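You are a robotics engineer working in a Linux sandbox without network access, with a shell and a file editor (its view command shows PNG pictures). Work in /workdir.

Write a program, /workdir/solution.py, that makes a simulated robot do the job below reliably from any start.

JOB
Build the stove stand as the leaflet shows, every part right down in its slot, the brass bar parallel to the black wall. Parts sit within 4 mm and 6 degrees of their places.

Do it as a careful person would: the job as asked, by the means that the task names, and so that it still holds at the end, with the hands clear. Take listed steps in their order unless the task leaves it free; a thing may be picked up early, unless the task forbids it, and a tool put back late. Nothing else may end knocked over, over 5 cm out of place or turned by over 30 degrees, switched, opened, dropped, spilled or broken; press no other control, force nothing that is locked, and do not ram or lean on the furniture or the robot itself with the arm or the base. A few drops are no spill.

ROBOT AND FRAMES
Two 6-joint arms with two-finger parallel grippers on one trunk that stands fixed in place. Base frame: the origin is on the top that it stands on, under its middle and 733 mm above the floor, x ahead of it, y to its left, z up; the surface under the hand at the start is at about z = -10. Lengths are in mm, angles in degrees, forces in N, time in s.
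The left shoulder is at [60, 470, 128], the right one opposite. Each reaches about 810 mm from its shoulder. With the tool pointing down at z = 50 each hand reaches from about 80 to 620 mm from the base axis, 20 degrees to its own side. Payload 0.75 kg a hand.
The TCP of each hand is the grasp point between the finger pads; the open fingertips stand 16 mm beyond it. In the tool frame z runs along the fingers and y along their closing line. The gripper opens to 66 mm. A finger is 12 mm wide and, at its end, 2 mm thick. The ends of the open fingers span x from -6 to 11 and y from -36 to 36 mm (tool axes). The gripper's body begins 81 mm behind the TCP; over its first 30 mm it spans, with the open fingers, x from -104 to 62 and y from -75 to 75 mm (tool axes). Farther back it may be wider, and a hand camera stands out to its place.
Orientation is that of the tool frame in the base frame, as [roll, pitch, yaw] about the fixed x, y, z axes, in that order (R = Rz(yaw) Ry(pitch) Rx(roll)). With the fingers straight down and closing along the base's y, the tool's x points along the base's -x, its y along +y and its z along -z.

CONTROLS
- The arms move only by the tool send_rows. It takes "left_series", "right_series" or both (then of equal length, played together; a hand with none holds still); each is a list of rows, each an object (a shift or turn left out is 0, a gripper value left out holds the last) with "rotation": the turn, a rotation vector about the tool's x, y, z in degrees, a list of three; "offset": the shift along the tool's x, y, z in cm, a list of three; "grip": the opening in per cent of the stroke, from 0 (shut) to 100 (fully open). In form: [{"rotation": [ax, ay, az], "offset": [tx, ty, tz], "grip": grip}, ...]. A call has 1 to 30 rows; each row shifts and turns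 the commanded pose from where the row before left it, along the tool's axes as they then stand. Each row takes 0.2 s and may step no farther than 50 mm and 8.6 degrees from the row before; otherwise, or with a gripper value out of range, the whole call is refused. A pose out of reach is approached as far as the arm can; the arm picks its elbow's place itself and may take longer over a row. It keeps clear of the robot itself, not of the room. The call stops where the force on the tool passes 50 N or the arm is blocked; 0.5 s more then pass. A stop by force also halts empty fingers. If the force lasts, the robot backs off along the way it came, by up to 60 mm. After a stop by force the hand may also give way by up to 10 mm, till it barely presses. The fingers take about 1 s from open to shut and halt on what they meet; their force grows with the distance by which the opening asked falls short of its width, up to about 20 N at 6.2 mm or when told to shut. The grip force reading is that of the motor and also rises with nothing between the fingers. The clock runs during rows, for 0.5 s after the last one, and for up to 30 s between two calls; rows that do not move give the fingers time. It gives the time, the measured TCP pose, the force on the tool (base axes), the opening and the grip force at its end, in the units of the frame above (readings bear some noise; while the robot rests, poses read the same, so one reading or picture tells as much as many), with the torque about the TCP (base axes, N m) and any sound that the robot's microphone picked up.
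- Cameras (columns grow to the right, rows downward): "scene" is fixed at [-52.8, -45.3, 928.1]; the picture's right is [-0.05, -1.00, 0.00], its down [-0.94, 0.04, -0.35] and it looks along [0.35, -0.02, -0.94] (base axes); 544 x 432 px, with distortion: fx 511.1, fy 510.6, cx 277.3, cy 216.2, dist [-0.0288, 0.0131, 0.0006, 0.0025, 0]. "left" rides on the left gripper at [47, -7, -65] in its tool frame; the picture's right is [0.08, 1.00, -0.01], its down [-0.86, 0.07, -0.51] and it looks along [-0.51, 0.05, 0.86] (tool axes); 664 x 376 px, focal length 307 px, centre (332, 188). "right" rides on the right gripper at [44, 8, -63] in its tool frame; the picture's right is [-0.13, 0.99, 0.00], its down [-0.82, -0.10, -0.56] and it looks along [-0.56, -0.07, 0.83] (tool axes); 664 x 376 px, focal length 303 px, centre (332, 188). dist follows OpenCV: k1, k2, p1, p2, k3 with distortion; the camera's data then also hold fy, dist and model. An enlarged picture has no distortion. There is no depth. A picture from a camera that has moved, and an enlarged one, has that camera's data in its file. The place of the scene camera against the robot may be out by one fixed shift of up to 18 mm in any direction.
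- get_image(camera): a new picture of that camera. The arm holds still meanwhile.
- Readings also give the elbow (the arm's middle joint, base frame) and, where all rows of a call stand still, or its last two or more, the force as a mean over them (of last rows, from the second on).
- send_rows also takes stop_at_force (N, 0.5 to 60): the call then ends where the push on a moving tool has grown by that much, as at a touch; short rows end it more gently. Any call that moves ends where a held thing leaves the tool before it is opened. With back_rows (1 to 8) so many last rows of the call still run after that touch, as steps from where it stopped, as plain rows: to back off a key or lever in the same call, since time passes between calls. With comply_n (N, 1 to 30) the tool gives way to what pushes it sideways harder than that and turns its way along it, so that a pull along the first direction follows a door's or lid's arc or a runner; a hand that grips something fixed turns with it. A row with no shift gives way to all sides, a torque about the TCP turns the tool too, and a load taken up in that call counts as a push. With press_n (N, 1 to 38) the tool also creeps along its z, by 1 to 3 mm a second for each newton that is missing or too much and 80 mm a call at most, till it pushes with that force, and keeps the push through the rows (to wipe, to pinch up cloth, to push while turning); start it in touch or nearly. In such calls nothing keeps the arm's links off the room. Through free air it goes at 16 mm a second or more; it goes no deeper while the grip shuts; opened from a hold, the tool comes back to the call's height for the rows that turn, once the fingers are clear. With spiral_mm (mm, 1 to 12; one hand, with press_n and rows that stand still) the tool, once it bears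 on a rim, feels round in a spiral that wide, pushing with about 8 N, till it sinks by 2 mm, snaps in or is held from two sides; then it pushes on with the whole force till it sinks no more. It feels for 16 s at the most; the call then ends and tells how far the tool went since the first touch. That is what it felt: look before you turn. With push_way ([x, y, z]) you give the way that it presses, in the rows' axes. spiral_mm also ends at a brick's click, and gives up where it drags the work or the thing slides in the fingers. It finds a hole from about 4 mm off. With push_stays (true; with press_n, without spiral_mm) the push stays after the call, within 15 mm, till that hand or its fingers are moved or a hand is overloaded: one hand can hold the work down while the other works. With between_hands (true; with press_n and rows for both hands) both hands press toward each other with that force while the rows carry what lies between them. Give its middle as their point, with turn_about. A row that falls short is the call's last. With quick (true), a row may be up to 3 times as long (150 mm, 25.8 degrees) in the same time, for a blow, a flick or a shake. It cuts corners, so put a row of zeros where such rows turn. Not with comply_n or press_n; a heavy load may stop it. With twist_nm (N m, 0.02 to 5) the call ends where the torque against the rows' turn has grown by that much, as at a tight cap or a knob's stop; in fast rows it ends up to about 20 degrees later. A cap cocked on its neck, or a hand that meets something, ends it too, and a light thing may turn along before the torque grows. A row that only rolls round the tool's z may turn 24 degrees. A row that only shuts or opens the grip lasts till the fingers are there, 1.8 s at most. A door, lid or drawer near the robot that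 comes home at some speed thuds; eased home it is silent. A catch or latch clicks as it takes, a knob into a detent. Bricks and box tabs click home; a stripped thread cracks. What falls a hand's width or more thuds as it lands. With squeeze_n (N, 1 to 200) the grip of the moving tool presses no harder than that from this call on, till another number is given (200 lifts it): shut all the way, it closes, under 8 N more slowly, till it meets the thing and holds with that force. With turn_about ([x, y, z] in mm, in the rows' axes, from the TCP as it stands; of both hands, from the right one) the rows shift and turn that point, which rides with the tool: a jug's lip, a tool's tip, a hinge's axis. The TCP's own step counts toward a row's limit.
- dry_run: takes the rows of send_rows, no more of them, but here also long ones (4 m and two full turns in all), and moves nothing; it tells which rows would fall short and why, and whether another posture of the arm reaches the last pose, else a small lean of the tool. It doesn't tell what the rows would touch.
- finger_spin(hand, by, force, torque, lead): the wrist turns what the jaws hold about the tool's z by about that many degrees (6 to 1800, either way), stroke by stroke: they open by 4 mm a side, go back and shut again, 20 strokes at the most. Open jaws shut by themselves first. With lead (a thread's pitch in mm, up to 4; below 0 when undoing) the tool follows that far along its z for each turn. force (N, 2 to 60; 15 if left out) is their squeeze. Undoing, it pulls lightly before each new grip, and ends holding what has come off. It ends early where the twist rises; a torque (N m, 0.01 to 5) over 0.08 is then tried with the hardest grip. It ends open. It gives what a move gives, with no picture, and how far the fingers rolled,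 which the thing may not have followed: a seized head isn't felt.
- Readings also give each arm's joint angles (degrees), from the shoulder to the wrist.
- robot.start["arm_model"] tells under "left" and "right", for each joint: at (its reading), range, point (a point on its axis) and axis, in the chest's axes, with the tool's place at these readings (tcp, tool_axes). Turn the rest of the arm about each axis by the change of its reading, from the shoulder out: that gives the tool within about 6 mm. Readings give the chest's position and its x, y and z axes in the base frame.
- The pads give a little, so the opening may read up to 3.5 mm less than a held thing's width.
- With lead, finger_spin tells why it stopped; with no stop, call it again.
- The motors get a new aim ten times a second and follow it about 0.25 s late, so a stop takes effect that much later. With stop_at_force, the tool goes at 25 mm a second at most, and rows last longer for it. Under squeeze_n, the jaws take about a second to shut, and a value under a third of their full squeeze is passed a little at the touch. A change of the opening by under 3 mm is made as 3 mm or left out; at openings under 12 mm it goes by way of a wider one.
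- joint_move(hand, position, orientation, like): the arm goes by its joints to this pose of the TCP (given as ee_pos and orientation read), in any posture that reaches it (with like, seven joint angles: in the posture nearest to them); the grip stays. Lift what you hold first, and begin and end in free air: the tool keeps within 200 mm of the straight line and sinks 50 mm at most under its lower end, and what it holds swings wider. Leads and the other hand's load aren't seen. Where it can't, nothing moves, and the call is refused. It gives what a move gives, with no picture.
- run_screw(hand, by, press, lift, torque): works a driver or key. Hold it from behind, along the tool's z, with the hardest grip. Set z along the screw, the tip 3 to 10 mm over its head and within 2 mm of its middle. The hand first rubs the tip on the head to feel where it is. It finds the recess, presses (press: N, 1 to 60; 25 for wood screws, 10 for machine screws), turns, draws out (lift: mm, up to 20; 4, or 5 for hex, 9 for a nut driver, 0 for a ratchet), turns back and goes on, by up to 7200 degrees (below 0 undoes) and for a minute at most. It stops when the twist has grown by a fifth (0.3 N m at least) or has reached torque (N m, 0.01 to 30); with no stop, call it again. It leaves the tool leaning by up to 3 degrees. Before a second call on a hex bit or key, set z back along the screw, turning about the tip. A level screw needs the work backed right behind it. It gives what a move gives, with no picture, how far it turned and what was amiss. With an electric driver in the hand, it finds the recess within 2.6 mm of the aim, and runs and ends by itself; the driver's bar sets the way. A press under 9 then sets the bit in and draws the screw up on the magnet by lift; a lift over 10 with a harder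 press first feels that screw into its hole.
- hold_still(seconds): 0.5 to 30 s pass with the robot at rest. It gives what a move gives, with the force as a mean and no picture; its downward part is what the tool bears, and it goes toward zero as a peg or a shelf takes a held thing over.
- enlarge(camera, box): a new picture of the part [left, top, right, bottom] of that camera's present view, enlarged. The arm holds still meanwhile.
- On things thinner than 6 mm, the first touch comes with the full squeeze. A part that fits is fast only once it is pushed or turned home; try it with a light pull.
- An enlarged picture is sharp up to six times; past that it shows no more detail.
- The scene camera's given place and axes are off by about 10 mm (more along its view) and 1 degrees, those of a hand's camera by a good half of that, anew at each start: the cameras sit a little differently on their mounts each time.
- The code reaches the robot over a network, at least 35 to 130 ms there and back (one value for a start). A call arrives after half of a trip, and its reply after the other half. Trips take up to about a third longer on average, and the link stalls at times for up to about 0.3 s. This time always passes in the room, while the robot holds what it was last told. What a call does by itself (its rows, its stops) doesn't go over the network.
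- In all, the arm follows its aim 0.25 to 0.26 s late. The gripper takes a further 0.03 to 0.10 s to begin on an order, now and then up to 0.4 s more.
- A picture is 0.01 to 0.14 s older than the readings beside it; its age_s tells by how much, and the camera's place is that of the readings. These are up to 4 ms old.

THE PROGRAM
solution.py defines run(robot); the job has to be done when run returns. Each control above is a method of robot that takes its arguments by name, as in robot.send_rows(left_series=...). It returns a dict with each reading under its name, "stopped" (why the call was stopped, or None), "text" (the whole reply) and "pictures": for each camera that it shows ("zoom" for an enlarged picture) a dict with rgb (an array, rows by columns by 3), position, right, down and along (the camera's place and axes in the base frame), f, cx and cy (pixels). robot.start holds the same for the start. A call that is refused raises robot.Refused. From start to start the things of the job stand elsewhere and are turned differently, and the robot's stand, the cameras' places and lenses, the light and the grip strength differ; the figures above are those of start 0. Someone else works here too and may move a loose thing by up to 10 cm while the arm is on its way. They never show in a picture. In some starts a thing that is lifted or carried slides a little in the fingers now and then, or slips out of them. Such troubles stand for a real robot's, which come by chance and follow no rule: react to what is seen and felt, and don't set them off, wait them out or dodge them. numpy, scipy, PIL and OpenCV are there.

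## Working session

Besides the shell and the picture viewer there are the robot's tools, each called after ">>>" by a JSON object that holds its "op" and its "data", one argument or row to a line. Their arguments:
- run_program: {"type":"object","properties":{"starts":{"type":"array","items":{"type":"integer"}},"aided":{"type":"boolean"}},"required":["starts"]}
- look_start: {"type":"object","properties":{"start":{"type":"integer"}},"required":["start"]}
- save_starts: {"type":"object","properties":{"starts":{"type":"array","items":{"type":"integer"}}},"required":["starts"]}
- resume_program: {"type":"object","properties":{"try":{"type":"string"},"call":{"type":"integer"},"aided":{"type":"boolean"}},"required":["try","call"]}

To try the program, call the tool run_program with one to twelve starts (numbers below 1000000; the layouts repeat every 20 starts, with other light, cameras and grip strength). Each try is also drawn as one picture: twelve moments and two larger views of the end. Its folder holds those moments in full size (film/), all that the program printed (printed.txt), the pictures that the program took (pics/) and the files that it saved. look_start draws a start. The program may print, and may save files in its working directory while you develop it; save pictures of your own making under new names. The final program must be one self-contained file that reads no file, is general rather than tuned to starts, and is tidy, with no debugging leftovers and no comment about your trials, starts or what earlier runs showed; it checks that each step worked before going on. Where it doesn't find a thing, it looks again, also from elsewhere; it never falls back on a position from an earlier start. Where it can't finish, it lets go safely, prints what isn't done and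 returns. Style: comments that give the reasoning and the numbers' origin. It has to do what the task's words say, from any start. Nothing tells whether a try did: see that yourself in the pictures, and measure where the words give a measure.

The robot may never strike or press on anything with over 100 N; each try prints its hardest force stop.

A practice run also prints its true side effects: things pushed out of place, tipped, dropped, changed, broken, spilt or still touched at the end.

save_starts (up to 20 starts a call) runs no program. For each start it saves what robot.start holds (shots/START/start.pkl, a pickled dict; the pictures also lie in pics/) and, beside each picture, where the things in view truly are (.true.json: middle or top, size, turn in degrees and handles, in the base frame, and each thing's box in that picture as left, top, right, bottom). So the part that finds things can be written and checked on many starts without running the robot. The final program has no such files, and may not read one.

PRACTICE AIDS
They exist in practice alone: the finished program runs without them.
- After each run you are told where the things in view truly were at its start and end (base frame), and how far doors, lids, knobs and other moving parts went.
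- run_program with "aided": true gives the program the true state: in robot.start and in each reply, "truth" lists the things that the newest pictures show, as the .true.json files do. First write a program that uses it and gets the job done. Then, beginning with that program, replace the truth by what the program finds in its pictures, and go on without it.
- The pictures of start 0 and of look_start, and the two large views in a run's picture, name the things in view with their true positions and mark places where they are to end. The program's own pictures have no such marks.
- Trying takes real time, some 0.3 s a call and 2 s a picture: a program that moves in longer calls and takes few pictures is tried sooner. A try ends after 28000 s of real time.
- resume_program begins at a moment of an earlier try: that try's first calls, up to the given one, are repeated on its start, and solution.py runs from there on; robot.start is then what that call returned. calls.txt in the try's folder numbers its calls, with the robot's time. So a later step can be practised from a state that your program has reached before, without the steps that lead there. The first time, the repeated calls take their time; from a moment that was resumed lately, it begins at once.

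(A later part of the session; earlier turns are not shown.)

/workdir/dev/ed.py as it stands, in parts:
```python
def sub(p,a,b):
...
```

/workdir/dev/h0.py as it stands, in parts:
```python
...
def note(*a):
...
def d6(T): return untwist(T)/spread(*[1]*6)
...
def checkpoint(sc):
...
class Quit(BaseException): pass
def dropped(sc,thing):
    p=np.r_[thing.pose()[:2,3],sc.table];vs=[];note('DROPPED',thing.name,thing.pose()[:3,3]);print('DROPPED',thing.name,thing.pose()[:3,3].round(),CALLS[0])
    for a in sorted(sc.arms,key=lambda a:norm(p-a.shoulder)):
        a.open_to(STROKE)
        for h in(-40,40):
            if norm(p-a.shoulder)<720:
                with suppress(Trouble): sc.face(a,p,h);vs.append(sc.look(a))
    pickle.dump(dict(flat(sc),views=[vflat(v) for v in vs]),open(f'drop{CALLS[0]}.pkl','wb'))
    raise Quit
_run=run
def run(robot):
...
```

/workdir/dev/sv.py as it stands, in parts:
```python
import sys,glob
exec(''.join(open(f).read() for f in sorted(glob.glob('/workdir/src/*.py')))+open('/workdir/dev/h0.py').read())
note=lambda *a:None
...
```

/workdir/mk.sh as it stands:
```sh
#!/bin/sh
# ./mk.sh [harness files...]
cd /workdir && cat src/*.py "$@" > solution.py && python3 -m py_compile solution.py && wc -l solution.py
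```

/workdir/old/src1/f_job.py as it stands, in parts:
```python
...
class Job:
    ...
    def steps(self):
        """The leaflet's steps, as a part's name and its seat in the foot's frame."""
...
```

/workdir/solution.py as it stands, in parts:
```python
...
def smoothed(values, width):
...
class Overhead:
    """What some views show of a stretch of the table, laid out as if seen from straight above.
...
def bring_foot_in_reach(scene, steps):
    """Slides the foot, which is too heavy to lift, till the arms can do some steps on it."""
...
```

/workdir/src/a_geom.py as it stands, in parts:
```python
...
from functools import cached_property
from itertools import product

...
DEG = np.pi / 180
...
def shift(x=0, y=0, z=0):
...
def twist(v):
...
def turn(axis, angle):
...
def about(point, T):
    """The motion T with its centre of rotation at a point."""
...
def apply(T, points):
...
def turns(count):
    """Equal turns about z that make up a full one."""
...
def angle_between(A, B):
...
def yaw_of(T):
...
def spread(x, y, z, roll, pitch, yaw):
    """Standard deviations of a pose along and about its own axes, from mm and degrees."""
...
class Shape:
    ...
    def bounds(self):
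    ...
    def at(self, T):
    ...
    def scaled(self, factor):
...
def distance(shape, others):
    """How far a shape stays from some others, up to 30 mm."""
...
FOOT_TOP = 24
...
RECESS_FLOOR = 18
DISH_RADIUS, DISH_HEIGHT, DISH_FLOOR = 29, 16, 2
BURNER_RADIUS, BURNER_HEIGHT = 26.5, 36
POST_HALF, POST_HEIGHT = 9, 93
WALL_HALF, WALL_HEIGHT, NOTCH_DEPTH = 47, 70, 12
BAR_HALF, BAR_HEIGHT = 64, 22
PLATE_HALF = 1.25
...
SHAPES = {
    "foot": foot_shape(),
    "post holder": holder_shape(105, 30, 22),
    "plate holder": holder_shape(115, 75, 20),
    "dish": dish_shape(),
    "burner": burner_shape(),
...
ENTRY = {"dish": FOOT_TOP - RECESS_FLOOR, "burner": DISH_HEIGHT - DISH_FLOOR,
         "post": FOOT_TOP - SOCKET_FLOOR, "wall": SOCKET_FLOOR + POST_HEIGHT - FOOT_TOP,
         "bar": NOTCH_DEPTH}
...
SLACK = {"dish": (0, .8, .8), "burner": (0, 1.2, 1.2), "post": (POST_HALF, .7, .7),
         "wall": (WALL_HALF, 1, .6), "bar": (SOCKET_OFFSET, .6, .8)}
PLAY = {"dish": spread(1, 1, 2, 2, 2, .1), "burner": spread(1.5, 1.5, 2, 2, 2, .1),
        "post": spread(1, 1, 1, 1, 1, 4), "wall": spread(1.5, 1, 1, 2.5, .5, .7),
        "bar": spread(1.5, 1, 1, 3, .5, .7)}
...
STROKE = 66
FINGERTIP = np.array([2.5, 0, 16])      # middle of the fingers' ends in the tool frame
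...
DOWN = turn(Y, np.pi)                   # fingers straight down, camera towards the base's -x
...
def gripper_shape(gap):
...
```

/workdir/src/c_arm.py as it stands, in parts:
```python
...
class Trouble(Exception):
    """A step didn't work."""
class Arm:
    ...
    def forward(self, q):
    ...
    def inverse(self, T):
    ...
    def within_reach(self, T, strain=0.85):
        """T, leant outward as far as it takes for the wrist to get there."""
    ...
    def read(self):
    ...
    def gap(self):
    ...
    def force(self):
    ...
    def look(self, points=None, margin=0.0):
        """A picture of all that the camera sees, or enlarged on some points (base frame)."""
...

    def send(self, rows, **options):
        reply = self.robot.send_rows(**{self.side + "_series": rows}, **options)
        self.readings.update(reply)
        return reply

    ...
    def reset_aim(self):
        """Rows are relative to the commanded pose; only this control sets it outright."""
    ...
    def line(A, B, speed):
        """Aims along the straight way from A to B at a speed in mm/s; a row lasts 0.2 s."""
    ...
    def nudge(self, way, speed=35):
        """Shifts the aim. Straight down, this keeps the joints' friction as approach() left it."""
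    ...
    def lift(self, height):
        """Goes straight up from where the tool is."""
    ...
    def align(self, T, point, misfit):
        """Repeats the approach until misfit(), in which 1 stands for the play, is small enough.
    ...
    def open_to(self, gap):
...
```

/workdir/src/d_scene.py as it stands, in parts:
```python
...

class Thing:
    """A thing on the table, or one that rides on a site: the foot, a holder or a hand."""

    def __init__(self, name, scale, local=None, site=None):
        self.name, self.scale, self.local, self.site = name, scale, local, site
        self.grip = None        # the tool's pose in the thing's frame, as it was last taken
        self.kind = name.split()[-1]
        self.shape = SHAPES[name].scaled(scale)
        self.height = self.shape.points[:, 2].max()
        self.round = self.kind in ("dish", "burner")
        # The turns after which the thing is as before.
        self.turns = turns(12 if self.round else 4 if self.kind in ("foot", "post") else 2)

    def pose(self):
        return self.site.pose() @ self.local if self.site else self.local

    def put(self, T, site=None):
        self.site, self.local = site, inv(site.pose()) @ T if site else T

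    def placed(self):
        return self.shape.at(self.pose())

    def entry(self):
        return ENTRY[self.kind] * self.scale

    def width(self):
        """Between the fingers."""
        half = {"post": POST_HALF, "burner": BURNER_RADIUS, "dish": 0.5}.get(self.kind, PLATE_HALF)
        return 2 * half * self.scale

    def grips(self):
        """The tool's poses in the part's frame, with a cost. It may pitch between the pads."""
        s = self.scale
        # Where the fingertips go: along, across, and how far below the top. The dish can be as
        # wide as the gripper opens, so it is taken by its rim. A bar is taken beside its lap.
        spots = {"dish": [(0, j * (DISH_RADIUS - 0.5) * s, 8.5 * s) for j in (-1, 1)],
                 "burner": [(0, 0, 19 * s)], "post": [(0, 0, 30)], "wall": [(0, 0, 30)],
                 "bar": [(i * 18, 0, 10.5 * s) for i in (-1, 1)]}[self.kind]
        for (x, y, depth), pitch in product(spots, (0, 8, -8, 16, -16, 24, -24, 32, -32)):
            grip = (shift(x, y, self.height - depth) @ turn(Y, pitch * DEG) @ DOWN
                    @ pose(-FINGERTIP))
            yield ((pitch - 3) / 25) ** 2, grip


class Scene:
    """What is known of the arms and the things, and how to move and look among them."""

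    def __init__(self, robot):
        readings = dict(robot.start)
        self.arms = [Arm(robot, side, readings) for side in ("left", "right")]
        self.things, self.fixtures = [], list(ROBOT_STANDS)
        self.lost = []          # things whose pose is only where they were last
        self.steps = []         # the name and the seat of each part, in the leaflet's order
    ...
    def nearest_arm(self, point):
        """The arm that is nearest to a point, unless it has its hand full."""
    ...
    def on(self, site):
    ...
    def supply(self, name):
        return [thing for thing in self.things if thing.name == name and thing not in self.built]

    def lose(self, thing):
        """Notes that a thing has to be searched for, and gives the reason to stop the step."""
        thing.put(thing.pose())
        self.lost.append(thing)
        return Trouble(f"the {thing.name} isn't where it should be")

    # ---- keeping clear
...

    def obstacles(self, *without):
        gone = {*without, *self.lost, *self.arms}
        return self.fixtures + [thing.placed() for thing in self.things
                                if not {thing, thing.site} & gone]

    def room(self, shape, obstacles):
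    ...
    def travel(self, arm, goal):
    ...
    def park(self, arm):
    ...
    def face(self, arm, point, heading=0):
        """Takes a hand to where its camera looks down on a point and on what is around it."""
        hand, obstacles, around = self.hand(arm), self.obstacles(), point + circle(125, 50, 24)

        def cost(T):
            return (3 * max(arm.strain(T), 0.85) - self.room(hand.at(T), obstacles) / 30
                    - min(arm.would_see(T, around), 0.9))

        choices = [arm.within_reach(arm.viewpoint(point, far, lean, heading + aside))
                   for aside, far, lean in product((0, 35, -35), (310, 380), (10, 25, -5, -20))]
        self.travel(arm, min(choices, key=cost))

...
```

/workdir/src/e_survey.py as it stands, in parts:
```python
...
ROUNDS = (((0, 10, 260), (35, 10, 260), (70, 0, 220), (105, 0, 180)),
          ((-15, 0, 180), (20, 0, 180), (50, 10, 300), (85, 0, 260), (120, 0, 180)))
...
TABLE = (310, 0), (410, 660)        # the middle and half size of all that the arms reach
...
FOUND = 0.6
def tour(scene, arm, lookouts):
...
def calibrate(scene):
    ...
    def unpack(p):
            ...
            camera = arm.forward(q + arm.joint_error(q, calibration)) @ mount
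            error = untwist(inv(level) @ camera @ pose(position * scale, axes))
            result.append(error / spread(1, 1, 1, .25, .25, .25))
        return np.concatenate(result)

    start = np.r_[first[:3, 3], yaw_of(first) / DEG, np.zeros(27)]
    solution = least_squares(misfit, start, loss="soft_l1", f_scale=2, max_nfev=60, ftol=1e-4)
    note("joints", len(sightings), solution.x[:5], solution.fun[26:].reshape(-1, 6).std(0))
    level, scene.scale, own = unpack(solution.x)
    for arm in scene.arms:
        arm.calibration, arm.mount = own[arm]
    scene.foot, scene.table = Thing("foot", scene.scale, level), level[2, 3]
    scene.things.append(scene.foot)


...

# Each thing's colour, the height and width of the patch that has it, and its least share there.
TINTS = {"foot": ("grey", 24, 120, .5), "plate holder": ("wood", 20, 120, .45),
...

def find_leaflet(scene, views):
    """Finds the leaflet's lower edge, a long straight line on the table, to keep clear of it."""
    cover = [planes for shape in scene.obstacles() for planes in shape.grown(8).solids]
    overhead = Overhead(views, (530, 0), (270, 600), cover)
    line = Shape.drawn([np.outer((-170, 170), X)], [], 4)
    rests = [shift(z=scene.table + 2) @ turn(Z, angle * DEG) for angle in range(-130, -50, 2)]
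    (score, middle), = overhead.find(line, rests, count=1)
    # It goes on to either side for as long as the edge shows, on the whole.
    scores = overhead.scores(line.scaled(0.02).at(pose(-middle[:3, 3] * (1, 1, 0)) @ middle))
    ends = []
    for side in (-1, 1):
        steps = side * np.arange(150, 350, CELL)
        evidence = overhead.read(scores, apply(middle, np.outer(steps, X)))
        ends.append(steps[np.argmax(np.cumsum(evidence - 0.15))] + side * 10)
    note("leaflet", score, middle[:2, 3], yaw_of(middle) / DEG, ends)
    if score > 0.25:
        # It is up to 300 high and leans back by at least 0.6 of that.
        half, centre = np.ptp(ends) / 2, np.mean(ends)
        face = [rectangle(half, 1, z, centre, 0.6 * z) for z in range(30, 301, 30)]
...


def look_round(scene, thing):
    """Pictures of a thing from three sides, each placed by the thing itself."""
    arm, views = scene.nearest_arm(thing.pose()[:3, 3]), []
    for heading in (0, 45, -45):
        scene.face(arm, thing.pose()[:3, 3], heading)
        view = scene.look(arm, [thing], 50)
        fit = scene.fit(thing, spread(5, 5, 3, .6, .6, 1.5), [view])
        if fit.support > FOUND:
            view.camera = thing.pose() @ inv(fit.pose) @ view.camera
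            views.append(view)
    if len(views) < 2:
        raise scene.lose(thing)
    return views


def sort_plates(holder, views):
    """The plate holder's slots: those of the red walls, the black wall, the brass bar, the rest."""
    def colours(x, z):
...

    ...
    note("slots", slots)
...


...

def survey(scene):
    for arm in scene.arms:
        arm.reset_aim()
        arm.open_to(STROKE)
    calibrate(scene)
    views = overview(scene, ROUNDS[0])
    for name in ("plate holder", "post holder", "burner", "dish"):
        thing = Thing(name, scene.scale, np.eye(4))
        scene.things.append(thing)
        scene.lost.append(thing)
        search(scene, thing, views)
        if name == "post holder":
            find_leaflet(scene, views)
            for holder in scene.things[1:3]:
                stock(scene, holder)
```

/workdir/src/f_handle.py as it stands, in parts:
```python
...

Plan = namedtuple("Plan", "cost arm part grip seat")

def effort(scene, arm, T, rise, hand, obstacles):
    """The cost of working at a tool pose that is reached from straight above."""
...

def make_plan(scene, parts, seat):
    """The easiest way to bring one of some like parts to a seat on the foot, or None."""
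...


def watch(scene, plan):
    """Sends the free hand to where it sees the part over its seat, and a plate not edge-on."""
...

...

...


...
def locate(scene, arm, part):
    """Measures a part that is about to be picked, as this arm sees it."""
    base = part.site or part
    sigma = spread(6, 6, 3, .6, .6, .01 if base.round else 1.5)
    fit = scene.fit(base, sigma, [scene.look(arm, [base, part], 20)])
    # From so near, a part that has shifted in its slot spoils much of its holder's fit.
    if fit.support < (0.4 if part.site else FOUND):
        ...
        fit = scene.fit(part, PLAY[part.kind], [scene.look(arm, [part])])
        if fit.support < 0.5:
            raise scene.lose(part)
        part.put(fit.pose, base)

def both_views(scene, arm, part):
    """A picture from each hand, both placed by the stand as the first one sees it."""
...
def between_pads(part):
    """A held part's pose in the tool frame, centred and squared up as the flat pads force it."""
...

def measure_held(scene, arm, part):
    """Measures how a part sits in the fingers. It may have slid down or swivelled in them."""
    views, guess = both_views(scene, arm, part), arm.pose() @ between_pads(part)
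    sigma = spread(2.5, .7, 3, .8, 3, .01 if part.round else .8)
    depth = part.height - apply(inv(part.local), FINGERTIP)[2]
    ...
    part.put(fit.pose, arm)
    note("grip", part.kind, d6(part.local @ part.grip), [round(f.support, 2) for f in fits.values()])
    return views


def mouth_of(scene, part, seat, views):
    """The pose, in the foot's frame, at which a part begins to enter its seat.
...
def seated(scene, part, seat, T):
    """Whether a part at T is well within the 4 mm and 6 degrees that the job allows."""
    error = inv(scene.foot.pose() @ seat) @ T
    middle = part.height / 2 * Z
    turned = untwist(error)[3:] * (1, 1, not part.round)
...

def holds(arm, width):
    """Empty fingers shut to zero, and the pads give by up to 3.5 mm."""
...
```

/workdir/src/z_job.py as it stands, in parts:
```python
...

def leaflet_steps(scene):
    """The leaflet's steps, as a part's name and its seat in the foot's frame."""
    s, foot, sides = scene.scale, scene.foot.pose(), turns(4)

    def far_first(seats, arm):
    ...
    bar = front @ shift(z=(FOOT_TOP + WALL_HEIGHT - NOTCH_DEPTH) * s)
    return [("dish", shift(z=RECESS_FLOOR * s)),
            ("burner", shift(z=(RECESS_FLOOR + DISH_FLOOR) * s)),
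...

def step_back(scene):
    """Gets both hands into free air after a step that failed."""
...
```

```bash
cd /workdir && cp solution.py old/solution_023.py && cp -r src old/src023 && cat dev/ed.py && cat > /tmp/e1.py <<'E'
import sys;sys.path.insert(0,'dev')
from ed import *
# ---------------- arm
p='src/c_arm.py'
sub(p,'''    def send(self, rows, **options):
        reply = self.robot.send_rows(**{self.side + "_series": rows}, **options)
        self.readings.update(reply)
''','''    def send(self, rows):
        try:
            reply = self.robot.send_rows(**{self.side + "_series": rows})
        except self.robot.Refused as refusal:
            raise Trouble(f"a move was refused ({refusal})") from refusal
        self.readings.update(reply)
''')
# ---------------- scene
p='src/d_scene.py'
s=open(p).read()
a=s.index('class Thing:');b=s.index('class Scene:')
s=s[:a]+'''class Thing:
    """A thing on the table, or one that rides on a site: the foot, a holder or a hand."""

    def __init__(self, name, scale, local, site=None):
        self.name, self.scale, self.local, self.site = name, scale, local, site
        self.grip = None        # the tool's pose in the thing's frame, as it was last taken
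        self.slots = {}         # its place on each site that it came from or was brought to
        self.kind = name.split()[-1]
        self.shape = SHAPES[name].scaled(scale)
        self.height = self.shape.points[:, 2].max()
        self.round = self.kind in ("dish", "burner")
        self.flat = self.kind in ("wall", "bar")
        # The turns after which the thing is as before. A post's two ends are alike, too.
        self.turns = turns(12 if self.round else 4 if self.kind in ("foot", "post") else 2)
        flip = about(self.height / 2 * Z, turn(X, np.pi))
        self.flips = [flip @ R for R in self.turns if self.kind == "post"]

    def pose(self):
        return self.site.pose() @ self.local if self.site else self.local

    def put(self, T, site=None):
        self.site, self.local = site, inv(site.pose()) @ T if site else T

    def placed(self):
        return self.shape.at(self.pose())

    def middle(self):
        return apply(self.pose(), self.height / 2 * Z)

    def lies(self):
        return abs(self.pose()[2, 2]) < 0.7

    def doubt(self, distance, yaw):
        """The spread of its pose on the table. One that has fallen may lean on something."""
        axes = abs(self.pose()[:3, :3].T)
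        height, tilt = (6, 6) if self.lies() else (3, 0.6)
        return spread(*axes @ (distance, distance, height),
                      *axes @ (tilt, tilt, yaw) * (1, 1, 0.01 if self.round else 1))

    def entry(self):
        return ENTRY[self.kind] * self.scale

    def width(self):
        """Between the fingers."""
        half = {"post": POST_HALF, "burner": BURNER_RADIUS, "dish": 0.5}.get(self.kind, PLATE_HALF)
        return 2 * half * self.scale

    def grips(self):
        """The tool's poses in the part's frame, with a cost. It may pitch between the pads."""
        s = self.scale
        # Where the fingertips go: along, across, and how far below the top. The dish can be as
        # wide as the gripper opens, so it is taken by its rim. A bar is taken beside its lap.
        spots = {"dish": [(0, j * (DISH_RADIUS - 0.5) * s, 8 * s) for j in (-1, 1)],
                 "burner": [(0, 0, 19 * s)], "post": [(0, 0, 30)], "wall": [(0, 0, 30)],
                 "bar": [(i * 18, 0, 10.5 * s) for i in (-1, 1)]}[self.kind]
        # To stand a part up, the hand leans one way to take it and the other way to put it down.
        pitches, beyond = (range(50, 80, 7), 3) if self.lies() else (range(0, 33, 8), 0)
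        for (x, y, depth), size in product(spots, pitches):
            for pitch in {size, -size}:
                grip = (shift(x, y, self.height - depth) @ turn(Y, pitch * DEG) @ DOWN
                        @ pose(beyond * Z - FINGERTIP))
                yield (max(0, abs(pitch - 3) - pitches[0]) / 25) ** 2, grip


'''+s[b:]
open(p,'w').write(s)
sub(p,'''        return [thing for thing in self.things if thing.name == name and thing not in self.built]
''','''        """The parts of a name to choose from. One that has left its holder has to come next."""
        parts = [thing for thing in self.things if thing.name == name and thing not in self.built]
        return [part for part in parts if part.site in (None, self.foot, *self.arms)] or parts
''')
sub(p,'''        thing.put(thing.pose())
        self.lost.append(thing)
''','''        thing.put(thing.pose())
        if thing not in self.lost:
            self.lost.append(thing)
''')
sub(p,'''        """Takes a hand to where its camera looks down on a point and on what is around it."""
''','''        """Takes a hand to where its camera looks down on the table around a point."""
        point = np.r_[point[:2], self.table]
''')
# ---------------- survey
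p='src/e_survey.py'
sub(p,'''    level, scene.scale, own = unpack(solution.x)
''','''    if np.mean(abs(solution.fun[26:].reshape(-1, 6)).max(axis=1) > 8) > 0.25:
        raise Trouble("the sightings of the foot don't agree")
    level, scene.scale, own = unpack(solution.x)
''')
s=open(p).read()
a=s.index("# Each thing's colour");b=s.index('def find_leaflet')
s=s[:a]+'''# A thing's colour; the height and width of the patch that has it and its least share there; and
# the support that a fit needs. Plain edges are seen best, but are also most easily mistaken.
Looks = namedtuple("Looks", "colour height width share support")
LOOKS = {"foot": Looks("grey", 24, 120, .5, .65), "plate holder": Looks("wood", 20, 120, .45, .78),
         "post holder": Looks("wood", 20, 50, .6, .63), "dish": Looks("brass", 10, 40, .6, .58),
         "burner": Looks("purple", 15, 50, .08, .7), "post": Looks("grey", 18, 15, .5, .68)}


def overview(scene, lookouts):
    return [view for arm in scene.arms if not scene.on(arm) for view in tour(scene, arm, lookouts)]


def circle_round(scene, thing, headings, margin=None):
    """Pictures of a thing's place from several sides, enlarged if a margin is given."""
    arm = scene.nearest_arm(thing.middle())
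    for heading in headings:
        scene.face(arm, thing.middle(), heading)
        yield scene.look(arm, [thing], margin) if margin else scene.look(arm)


def ever_wider(scene, thing, views):
    """Batches of views to search in: those at hand or of its last place, then the whole table."""
    if views:
        yield views, TABLE
    else:
        yield list(circle_round(scene, thing, (-40, 40))), (thing.middle()[:2], (260, 260))
    for lookouts in ROUNDS[::-1]:
        yield overview(scene, lookouts), TABLE


def rests(scene, thing):
    """The ways in which a thing may rest over the table's origin."""
    poses = turns(120)[:1 if thing.round else 120 // len(thing.turns)]
    if thing.grip is None:
        return [shift(z=scene.table) @ T for T in poses]
    # What slips from the fingers may fall over, and may land on the foot or on a holder.
    lying = shift(z=thing.width() / 2) @ turn(Y, 90 * DEG) @ shift(z=-thing.height / 2)
    fallen = [R @ lying for R in turns(60)]
    poses = {"post": fallen[:30], "burner": poses + fallen[::2], "dish": poses}[thing.kind]
    return [shift(z=scene.table + z) @ T for T in poses for z in (0, FOOT_TOP * thing.scale)]


def confirm(scene, thing):
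    """Whether close looks find a thing about where it is thought to be, and in free space."""
    # A holder's long edges and its row of slots also fit some way along from its true place.
    slips = range(-60, 61, 15) if thing.kind == "holder" else [0]
    for view in circle_round(scene, thing, (0, 40, -40), 60):
        fit = max((scene.fit(thing, thing.doubt(8, 3), [view], thing.pose() @ shift(x))
                   for x in slips), key=lambda fit: fit.count * fit.support)
        thing.put(fit.pose)
        if fit.support < 0.45 or distance(thing.placed(), scene.obstacles(bare=True)) < -6:
            break
        if fit.support > LOOKS[thing.name].support and fit.count > 50:
            return True
    return False


def search(scene, thing, views=()):
    """Finds a lost thing on the table."""
    looks, last = LOOKS[thing.name], thing.pose()
    cover = [planes for shape in scene.obstacles() for planes in shape.solids]
    for batch, area in ever_wider(scene, thing, views):
        overhead = Overhead(batch, *area, cover)
        tint = overhead.tint(looks.colour, scene.table + looks.height)
        bonus = 0.4 * np.minimum(smoothed(tint, looks.width) / looks.share, 1)
        bonus -= 0.3 * (looks.colour == "wood") * smoothed(tint, 330)     # that is the floor
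        for score, guess in overhead.find(thing.shape, rests(scene, thing), bonus):
            note("candidate", thing.name, score, guess[:3, 3], guess[:3, 2], yaw_of(guess) / DEG)
            thing.put(min((guess @ R for R in thing.turns if (guess @ R)[2, 1] ** 2 < 0.1),
                          key=lambda T: angle_between(T, last)))
            if score > 0.5 and confirm(scene, thing):
                scene.lost.remove(thing)
                return
    thing.put(last)
    raise Trouble(f"the {thing.name} isn't to be found")


'''+s[b:]
a=s.index('def look_round');b=s.index('def sort_plates')
s=s[:a]+'''def look_round(scene, thing):
    """Pictures of a thing from three sides, each placed by the thing itself."""
    views = []
    for view in circle_round(scene, thing, (0, 45, -45), 50):
        fit = scene.fit(thing, thing.doubt(5, 1.5), [view])
        if fit.support > FOUND:
            view.camera = thing.pose() @ inv(fit.pose) @ view.camera
            views.append(view)
    if len(views) < 2:
        raise scene.lose(thing)
    return views


'''+s[b:]
s=s[:s.index('\n\ndef survey')]
s=s.replace("yield scene.look(arm, [thing], margin) if margin","yield scene.look(arm, [thing, *scene.on(thing)], margin) if margin")
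open(p,'w').write(s)
sub('src/d_scene.py','''    def obstacles(self, *without):
        gone = {*without, *self.lost, *self.arms}
        return self.fixtures + [thing.placed() for thing in self.things
                                if not {thing, thing.site} & gone]
''','''    def obstacles(self, *without, bare=False):
        """The things' shapes and, unless bare, the fixtures' generous ones."""
        gone = {*without, *self.lost, *self.arms}
        things = [thing.placed() for thing in self.things if not {thing, thing.site} & gone]
        return things if bare else self.fixtures + things
''')
# ---------------- handling
p='src/f_handle.py'
s=open(p).read()
s=s.replace('Plan = namedtuple("Plan", "cost arm part grip seat")','''# The part is first thought of as turned by one of its symmetries, so that y is the closing line.
Plan = namedtuple("Plan", "cost arm part symmetry grip seat")''')
a=s.index('def make_plan');b=s.index('def watch')
s=s[:a]+'''def make_plan(scene, parts, seat, spins=None):
    """The easiest way to bring one of some like parts to a seat (foot's frame), or None."""
    hand = gripper_shape(min(STROKE, parts[0].width() + 12))
    seats = [seat @ R for R in spins or parts[0].turns]
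    best = Plan(np.inf, *[None] * 5)
    for part in parts:
        obstacles, held = scene.obstacles(part), part.site in scene.arms
        symmetries = part.turns + part.flips
        rise = part.entry() + 8 if held else max(42, part.entry() + 20)
        options = [((0, inv(part.local)), part.site)] if held else product(part.grips(), scene.arms)
        for (cost, grip), arm in options:
            if cost >= best.cost:
                continue
            picks = [0] if held else [
                effort(scene, arm, part.pose() @ R @ grip, 52, hand, obstacles) for R in symmetries]
            if cost + min(picks) >= best.cost:
                continue
            puts = [effort(scene, arm, scene.foot.pose() @ T @ grip, rise, hand, obstacles)
                    for T in seats]
            if cost + min(picks) + min(puts) < best.cost:
                best = Plan(cost + min(picks) + min(puts), arm, part, symmetries[np.argmin(picks)],
                            grip, seats[np.argmin(puts)])
    if best.arm: note("PLAN", best.part.name, best.arm.side, best.cost, np.arcsin(best.grip[2, 0]) / DEG)
    return best if best.arm else None


'''+s[b:]
s=s.replace('''    sigma = spread(6, 6, 3, .6, .6, .01 if base.round else 1.5)
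    fit = scene.fit(base, sigma, [scene.look(arm, [base, part], 20)])
''','''    fit = scene.fit(base, base.doubt(6, 1.5), [scene.look(arm, [base, part], 20)])
''')
s=s.replace('''def measure_held(scene, arm, part):
    """Measures how a part sits in the fingers. It may have slid down or swivelled in them."""
    views, guess = both_views(scene, arm, part), arm.pose() @ between_pads(part)
''','''def measure_held(scene, arm, part, views):
    """Measures how a part sits in the fingers. It may have slid down or swivelled in them."""
    guess = arm.pose() @ between_pads(part)
''')
s=s.replace('''    if fit.support < 0.5:
        raise Trouble(f"the {part.name} doesn't show in the fingers")''','''    if fit.support < 0.5 or not holds(arm, part):
        raise Trouble(f"the {part.name} doesn't show in the fingers")''')
s=s.replace('''for f in fits.values()])
    return views
''','''for f in fits.values()])
''')
a=s.index('def holds');s=s[:a]+'''def holds(arm, part):
    """Empty fingers shut to zero, and the pads give by up to 3.5 mm."""
    return max(0.25, part.width() - 3.5) < arm.gap() < part.width() + 2.5


def lower(arm, goal, most):
    """Goes straight down to a pose. A joint that sticks makes up for it later, hence the limit."""
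    for _ in range(3):
        height = (arm.pose() - goal)[2, 3]
        if height > 2:
            arm.nudge(-min(height, most) * Z)


def pick(scene, plan):
    arm, part, grip = plan.arm, plan.part, plan.grip
    if part.site is arm:
        return
    part.local = part.local @ plan.symmetry
    # At this height the fingertips are just over the part's top.
    clear = part.placed().bounds[1][2] - apply(part.pose() @ grip, FINGERTIP)[2] + 6
    arm.open_to(STROKE)
    scene.travel(arm, shift(z=clear + 20) @ part.pose() @ grip)
    watch(scene, plan)
    arm.reach(shift(z=clear + 14) @ part.pose() @ grip)
    locate(scene, arm, part)
    goal = part.pose() @ grip
    arm.open_to(part.width() + 13)
    play = np.array([2.5, min(2, (arm.gap() - part.width()) / 3)])
    for _ in range(4):
        arm.reach(shift(z=clear) @ goal)
        if np.all(abs((arm.pose() - goal)[:2, 3] @ goal[:2, :2]) < play):
            break
    lower(arm, goal, clear)
    note("at", d6(inv(goal) @ arm.pose()))
    # Fingers too far down the dish or the burner would keep it out of its seat.
    error = (arm.pose() - goal)[:3, 3]
    if norm(error[:2]) > 6 or not (-2 if part.round else -10) < error[2] < 5:
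        raise Trouble(f"the fingers don't get round the {part.name}")
    arm.open_to(0)
    note("shut", d6(inv(goal) @ arm.pose()), arm.gap(), part.width())
    if not holds(arm, part):
        raise Trouble(f"the fingers missed the {part.name}")
    if part.site:
        part.slots[part.site] = part.local
    part.put(part.pose(), arm)
    part.grip = grip
    scene.rise(arm)


def release(scene, arm, part, site=None):
    arm.open_to(part.width() + 16)
    part.put(part.pose(), site)
    arm.lift(42)
    scene.rise(arm)
    arm.open_to(STROKE)


def insert(scene, plan, aside):
    """One try at bringing the part from over its seat, shifted a little aside, right down."""
    arm, part, seat = plan.arm, plan.part, plan.seat
    # The steel bar meets the brass bar's top before it gets to the notches.
    clear = (BAR_HEIGHT - NOTCH_DEPTH) * scene.scale * (part.name == "steel bar")
    arm.reach(shift(z=part.entry() + clear + 7) @ scene.foot.pose() @ seat @ inv(part.local))
    views = both_views(scene, arm, part)
    measure_held(scene, arm, part, views)
    mouth = pose(aside) @ scene.foot.pose() @ mouth_of(scene, part, seat, views)
    home = scene.foot.pose() @ seat

    def depth():
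        return (mouth - part.pose())[2, 3]

    def misfit():
        reach, along, across = SLACK[part.kind]
        ends = np.outer((-reach, reach), X) * scene.scale
        return abs((apply(inv(mouth) @ part.pose(), ends) - ends)[:, :2] / (along, across)).max()

    arm.align(shift(z=clear + 4) @ mouth @ inv(part.local), part.local[:3, 3], misfit)
    note("aligned", d6(inv(mouth) @ part.pose()), aside)
    arm.nudge((depth() - 7) * Z)
    note("ENTRY", part.kind, depth() > 3.3, d6(inv(mouth) @ part.pose()), arm.force())
    if depth() < 3.3:       # a part that stands on the rim lets the soft arm sink by up to 3 mm
        return False
    # All parts slide home by their own weight, and pressing would also pull the hand sideways.
    # The arm presses with about 1 N per mm, so short strokes keep a jam gentle.
    lag = 0
    while part.entry() - depth() > 2 and lag < 9:
        stroke, before = min(part.entry() - depth(), 22), depth()
        arm.nudge(-stroke * Z, 45)
        lag = max(0, lag + stroke - (depth() - before))
        note("down", d6(inv(mouth) @ part.pose()), part.entry(), lag, arm.force())
    if part.entry() - depth() > 3:
        return False
    for _ in range(3):      # nothing but the hand centres a bar along its notches
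        if part.kind == "bar" and norm((home - part.pose())[:2, 3]) > 1.5:
            arm.nudge((home - part.pose())[:3, 3] * (1, 1, 0), 20)
            note("centre", d6(inv(home) @ part.pose()), arm.force())
    # A part that is caught can slide or swivel in the fingers while the hand goes on down. Few of
    # its edges show now, so such a pose has to fit clearly better to be believed.
    views = both_views(scene, arm, part)
    down = scene.fit(part, PLAY[part.kind] / 3, views, home)
    free = scene.fit(part, spread(4, 1, 6, 1, 10, .01), views)
    note("home?", down.support, free.support)
    return down.support > max(0.4, free.support - 0.15) or seated(scene, part, seat, free.pose)


def place(scene, plan):
    arm, part, seat, foot = plan.arm, plan.part, plan.seat, scene.foot
    # The first look is from high enough for a part that has slid down in the fingers.
    over = shift(z=part.entry() + 32) @ foot.pose() @ seat @ inv(part.local)
    part.slots[foot] = seat
    scene.travel(arm, arm.within_reach(over, 1))
    watch(scene, plan)
    measure_held(scene, arm, part, both_views(scene, arm, part))
    # After a miss the hand is found aside. How much of that came before the touch isn't known.
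    drift = np.zeros(3)
    for share in (0, 0.35, 0, 0.6, 0.35):
        if insert(scene, plan, -share * drift):
            break
        drift = np.clip(share * drift + (part.pose() - foot.pose() @ seat)[:3, 3], -4, 4) * (X + Y)
        scene.rise(arm)
    else:
        if not part.flat:       # a new grip may do better
            set_aside(scene, part)
        raise Trouble(f"the {part.name} doesn't go in")
    release(scene, arm, part, foot)
    views = both_views(scene, arm, part)
    fit = scene.fit(part, 1.5 * PLAY[part.kind], views, foot.pose() @ seat)
    if fit.support < 0.5:
        raise scene.lose(part)
    part.put(fit.pose, foot)
'''
s=s.replace('''    error = inv(scene.foot.pose() @ seat) @ T
''','''    errors = [inv(scene.foot.pose() @ seat @ R) @ T for R in part.turns]
    error = max(errors, key=np.trace)
''')
open(p,'w').write(s)
open('src/h_rescue.py','w').write('''

# ---------------------------------------------------------------- when something goes wrong

def free_spots(scene, part):
    """Places on the bare table (foot's frame), those first that both arms reach best."""
    obstacles = scene.obstacles(part)
    spots = [shift(x, y, scene.table) for x in range(170, 451, 40) for y in range(-400, 401, 40)]
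    spots.sort(key=lambda spot: max(norm(spot[:3, 3] - arm.shoulder) for arm in scene.arms))
    return (inv(scene.foot.pose()) @ spot for spot in spots
            if distance(part.shape.at(spot), obstacles) >= 30)


def set_aside(scene, part):
    """Stands a part on the table: to let go of it, to right it, or to pass it to the other hand."""
    plans = (make_plan(scene, [part], spot, turns(12)) for spot in free_spots(scene, part))
    plan = min(islice(filter(None, plans), 5), key=lambda plan: plan.cost, default=None)
    if not plan:
        raise Trouble(f"no hand gets at the {part.name}")
    arm, spot = plan.arm, scene.foot.pose() @ plan.seat
    note("ASIDE", part.name, spot[:3, 3])
    pick(scene, plan)
    scene.travel(arm, arm.within_reach(shift(z=45) @ spot @ inv(part.local), 1))
    measure_held(scene, arm, part, [scene.look(arm, [part], 30)])
    for _ in range(2):      # the second approach makes up for the first one's error
        arm.reach(shift(z=12) @ spot @ inv(part.local))
    lower(arm, shift(z=-1) @ spot @ inv(part.local), 13)
    note("stood", d6(inv(spot) @ part.pose()), arm.force())
    release(scene, arm, part)
    part.put(shift(*(part.pose() - spot)[:2, 3]) @ spot)


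def recover(scene, thing):
    """Finds a lost thing again. A part may have slipped into its seat or back into its holder."""
    for site, slot in reversed(thing.slots.items()):
        if norm((site.pose() @ slot - thing.pose())[:2, 3]) < 60:
            views = look_round(scene, site)
            guesses = [shift(z=z) @ site.pose() @ slot for z in range(0, int(thing.entry()), 8)]
            fit = max((scene.fit(thing, 2 * PLAY[thing.kind], views, T) for T in guesses),
                      key=lambda fit: fit.merit)
            if fit.support > 0.55:
                thing.put(fit.pose, site)
                scene.lost.remove(thing)
                return
    if thing.flat:
        raise Trouble(f"the {thing.name} is in no slot, and lying flat it can't be picked up")
    search(scene, thing)


def step_back(scene):
    """Gets both hands into free air after a step that failed."""
    for arm in scene.arms:
        with suppress(Trouble):
            for part in scene.on(arm):
                arm.open_to(0)
                if not holds(arm, part):
                    scene.lose(part)
                    arm.open_to(part.width() + 13)
                    arm.lift(42)        # it may still stand between the fingers
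            if not scene.on(arm):
                arm.open_to(max(arm.gap() + 8, 15))
            scene.rise(arm)
            if not scene.on(arm):
                arm.open_to(STROKE)


def persist(scene, step, *arguments):
    """Repeats a step till it works. Whatever has gone missing is searched for first."""
    for remaining in reversed(range(6)):
        try:
            while scene.lost:
                recover(scene, scene.lost[-1])
            return step(scene, *arguments)
        except Trouble as trouble:
            note("TROUBLE", trouble)
            step_back(scene)
            if not remaining:
                raise trouble
''')
p='src/z_job.py'
s=open(p).read()
s=s[:s.index('def step_back')]+'''def survey(scene):
    for arm in scene.arms:
        arm.reset_aim()
        arm.open_to(STROKE)
    persist(scene, calibrate)
    views = persist(scene, overview, ROUNDS[0])

    def find(name):
        thing = Thing(name, scene.scale, scene.foot.pose())
        scene.things.append(thing)
        scene.lost.append(thing)
        with suppress(Trouble):     # it stays lost then, and the next step searches on
            search(scene, thing, views)
        return thing

    holders = [find("plate holder"), find("post holder")]
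    find_leaflet(scene, views)
    for holder in holders:
        persist(scene, stock, holder)
    find("burner")
    find("dish")


def settle_foot(scene):
    """The foot is moved for good once the dish and the burner are no longer in its way."""
    (name, seat), *later = leaflet_steps(scene)[len(scene.built):]
    if name == "post":
        bring_foot_in_reach(scene, [(name, seat), *later])
    elif not make_plan(scene, scene.supply(name), seat):
        bring_foot_in_reach(scene, [(name, seat)])
    scene.steps = leaflet_steps(scene)


def add_part(scene, name, seat):
    part = scene.supply(name)[0]
    if part.site in scene.arms or not seated(scene, part, seat, part.pose()):
        plan = make_plan(scene, scene.supply(name), seat)
        if not part.flat and (not plan or part.lies()):
            set_aside(scene, part)
            plan = make_plan(scene, [part], seat)
        if not plan:
            raise Trouble(f"no arm can bring the {name} to its place")
        part = plan.part
        pick(scene, plan)
        place(scene, plan)
        if not seated(scene, part, seat, part.pose()):
            raise Trouble(f"the {name} isn't right down in its place")
    part.put(part.pose(), scene.foot)
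    scene.built[part] = seat


def inspect(scene):
    """Looks the whole stand over, as a later step may have disturbed an earlier part."""
    views, faults = look_round(scene, scene.foot), []
    for part, seat in scene.built.items():
        fit = scene.fit(part, PLAY[part.kind] / 2, views)
        if fit.count > 50 and not (fit.support > 0.4 and seated(scene, part, seat, fit.pose)):
            faults.append(part.name)
    return faults


def build(scene):
    while len(scene.built) < len(ORDER):
        checkpoint(scene)
        if len(scene.built) <= ORDER.index("post"):     # the sockets are still free to pull by
            persist(scene, settle_foot)
        persist(scene, add_part, *scene.steps[len(scene.built)])
    faults = persist(scene, inspect)
    if faults:
        raise Trouble("no longer in place: " + ", ".join(faults))


def run(robot):
    scene = Scene(robot)
    try:
        survey(scene)
        build(scene)
        print("The stand is built.")
    except Trouble as trouble:
        print(f"Not done: {trouble}.")
        print("Parts still to be fitted:", ", ".join(ORDER[len(scene.built):]) or "none")
    for arm in scene.arms:
        with suppress(Trouble):
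            for part in scene.on(arm):
                set_aside(scene, part)
    for arm in scene.arms:
        with suppress(Trouble):
            scene.park(arm)
'''
a=s.index('    return [("dish", shift');b=s.index('def survey')
s=s[:a]+'''    seats = [shift(z=RECESS_FLOOR * s), shift(z=(RECESS_FLOOR + DISH_FLOOR) * s),
             *far_first(posts, scene.arms[0]), *far_first([R @ wall for R in rest], scene.arms[1]),
             front @ wall, bar, bar @ sides[1]]
    return list(zip(ORDER, seats))


'''+s[b:]
s=s.replace('''def leaflet_steps(scene):
    """The leaflet's steps, as a part's name and its seat in the foot's frame."""
''','''ORDER = ["dish", "burner", *["post"] * 4, *["red wall"] * 3, "black wall", "brass bar", "steel bar"]


def leaflet_steps(scene):
    """The leaflet's steps, as a part's name and its seat in the foot's frame.

    Among like parts the far seats come first, so that no hand has to reach over a finished one.
    The black wall goes on the side that faces the robot, and the brass bar runs parallel to it.
    """
''')
open(p,'w').write(s)
sub('src/a_geom.py','from itertools import product','from itertools import islice, product')
p='dev/h0.py'
s=open(p).read()
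a=s.index('def dropped');b=s.index('_run=run')
s=s[:a]+s[b:]
open(p,'w').write(s)
E
python3 /tmp/e1.py && ./mk.sh dev/h0.py && ls runs/023_start72/ck* runs/023_start63/ck* runs/023_start70/ck* runs/023_start79/ck* | tr '\n' ' '; sed -n '1,3p' runs/023_start63/calls.txt; cat dev/x20.py
```

```text
def sub(p,a,b):
    s=open(p).read(); assert s.count(a)==1,(p,a,s.count(a)); open(p,'w').write(s.replace(a,b))
def between(p,a,b,new):
    s=open(p).read(); i=s.index(a); j=s.index(b,i) if b else len(s); open(p,'w').write(s[:i]+new+s[j:])
2010 solution.py
runs/023_start63/ck108.pkl runs/023_start63/ck134.pkl runs/023_start63/ck191.pkl runs/023_start63/ck219.pkl runs/023_start63/ck246.pkl runs/023_start63/ck280.pkl runs/023_start63/ck319.pkl runs/023_start63/ck352.pkl runs/023_start63/ck387.pkl runs/023_start63/ck418.pkl runs/023_start63/ck446.pkl runs/023_start63/ck83.pkl runs/023_start70/ck106.pkl runs/023_start70/ck115.pkl runs/023_start70/ck148.pkl runs/023_start70/ck178.pkl runs/023_start70/ck206.pkl runs/023_start70/ck232.pkl runs/023_start70/ck262.pkl runs/023_start70/ck314.pkl runs/023_start70/ck344.pkl runs/023_start70/ck375.pkl runs/023_start70/ck404.pkl runs/023_start70/ck429.pkl runs/023_start70/ck82.pkl runs/023_start72/ck115.pkl runs/023_start72/ck141.pkl runs/023_start72/ck184.pkl runs/023_start72/ck213.pkl runs/023_start72/ck245.pkl runs/023_start72/ck275.pkl runs/023_start72/ck309.pkl runs/023_start72/ck341.pkl runs/023_start72/ck374.pkl runs/023_start72/ck404.pkl runs/023_start72/ck431.pkl runs/023_start72/ck84.pkl runs/023_start79/ck108.pkl runs/023_start79/ck134.pkl runs/023_start79/ck185.pkl runs/023_start79/ck215.pkl runs/023_start79/ck243.pkl runs/023_start79/ck269.pkl runs/023_start79/ck300.pkl runs/023_start79/ck334.pkl runs/023_start79/ck366.pkl runs/023_start79/ck395.pkl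 runs/023_start79/ck423.pkl runs/023_start79/ck82.pkl 1 0.8 s joint_move
2 1.8 s send_rows
3 2.7 s joint_move


def nudge(arm, way):
    end = arm.forward(arm.motors(pose(way) @ arm.corrected(arm.inverse(arm.aim))))
    arm.follow(arm.line(arm.aim, end, 20))
def run(robot):
    sc=restore(robot,'/workdir/runs/021_start67/ck399.pkl')
    name,seat=sc.steps[11]
    plan=make_plan(sc,sc.supply(name),seat);pick(sc,plan)
    _,arm,part,_,seat=plan
    hover=lambda h: shift(z=part.entry()+h)@sc.foot.pose()@seat@inv(part.local)
    sc.travel(arm,hover(40));watch(sc,plan);measure_held(sc,arm,part)
    for trial in range(10):
        arm.reach(hover(18))
        mouth=mouth_of(sc,part,seat,measure_held(sc,arm,part));mouth=sc.foot.pose()@mouth
        def misfit():
            reach, along, across = SLACK[part.kind]
            ends = np.outer((-reach, reach), X) * sc.scale
            return abs((apply(inv(mouth) @ part.pose(), ends) - ends)[:, :2] / (along, across)).max()
        depth=lambda:(mouth-part.pose())[2,3]
        st=lambda t:note(t,d6(inv(mouth)@part.pose()),arm.force())
        arm.align(shift(z=13)@mouth@inv(part.local),part.local[:3,3],misfit);st('aligned')
        arm.lower(6-depth());st('ENTRY')
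        for k in range(4):
            if depth()>3.3: break
            nudge(arm,1.5*(mouth-part.pose())[:3,3]*(1,1,0));st('NUDGE')
        arm.lift(42)
```

```bash
cd /workdir && cat > dev/x30.py <<'E'


# deliberate test drops
_place=place
RND=np.random.default_rng(int(time.time()*1e6)%2**31)
TODO=['post','post'];STOP=4
def place(scene,plan):
    arm,part=plan.arm,plan.part
    if part.kind in TODO and not getattr(part,'dropped',0):
        TODO.remove(part.kind);part.dropped=1
        over=shift(z=part.entry()+32)@scene.foot.pose()@plan.seat@inv(part.local)
        a,b=arm.inverse(arm.pose()),arm.inverse(over);sh=RND.uniform(.3,.9)
        T=arm.forward(a+(b-a)*sh);T=arm.within_reach(shift(z=200-T[2,3])@T@twist(np.r_[0,0,0,RND.normal(size=2)*.15,0]))
        scene.travel(arm,T);note('TESTDROP',part.name,sh,part.pose()[:3,3])
        arm.open_to(part.width()+12)
        raise Trouble('test drop')
    _place(scene,plan)
_ck=checkpoint
def checkpoint(sc):
    _ck(sc)
    if len(sc.built)>=STOP: print('test ok');raise Quit
E
./mk.sh dev/h0.py dev/x30.py
```

```text
2031 solution.py
```

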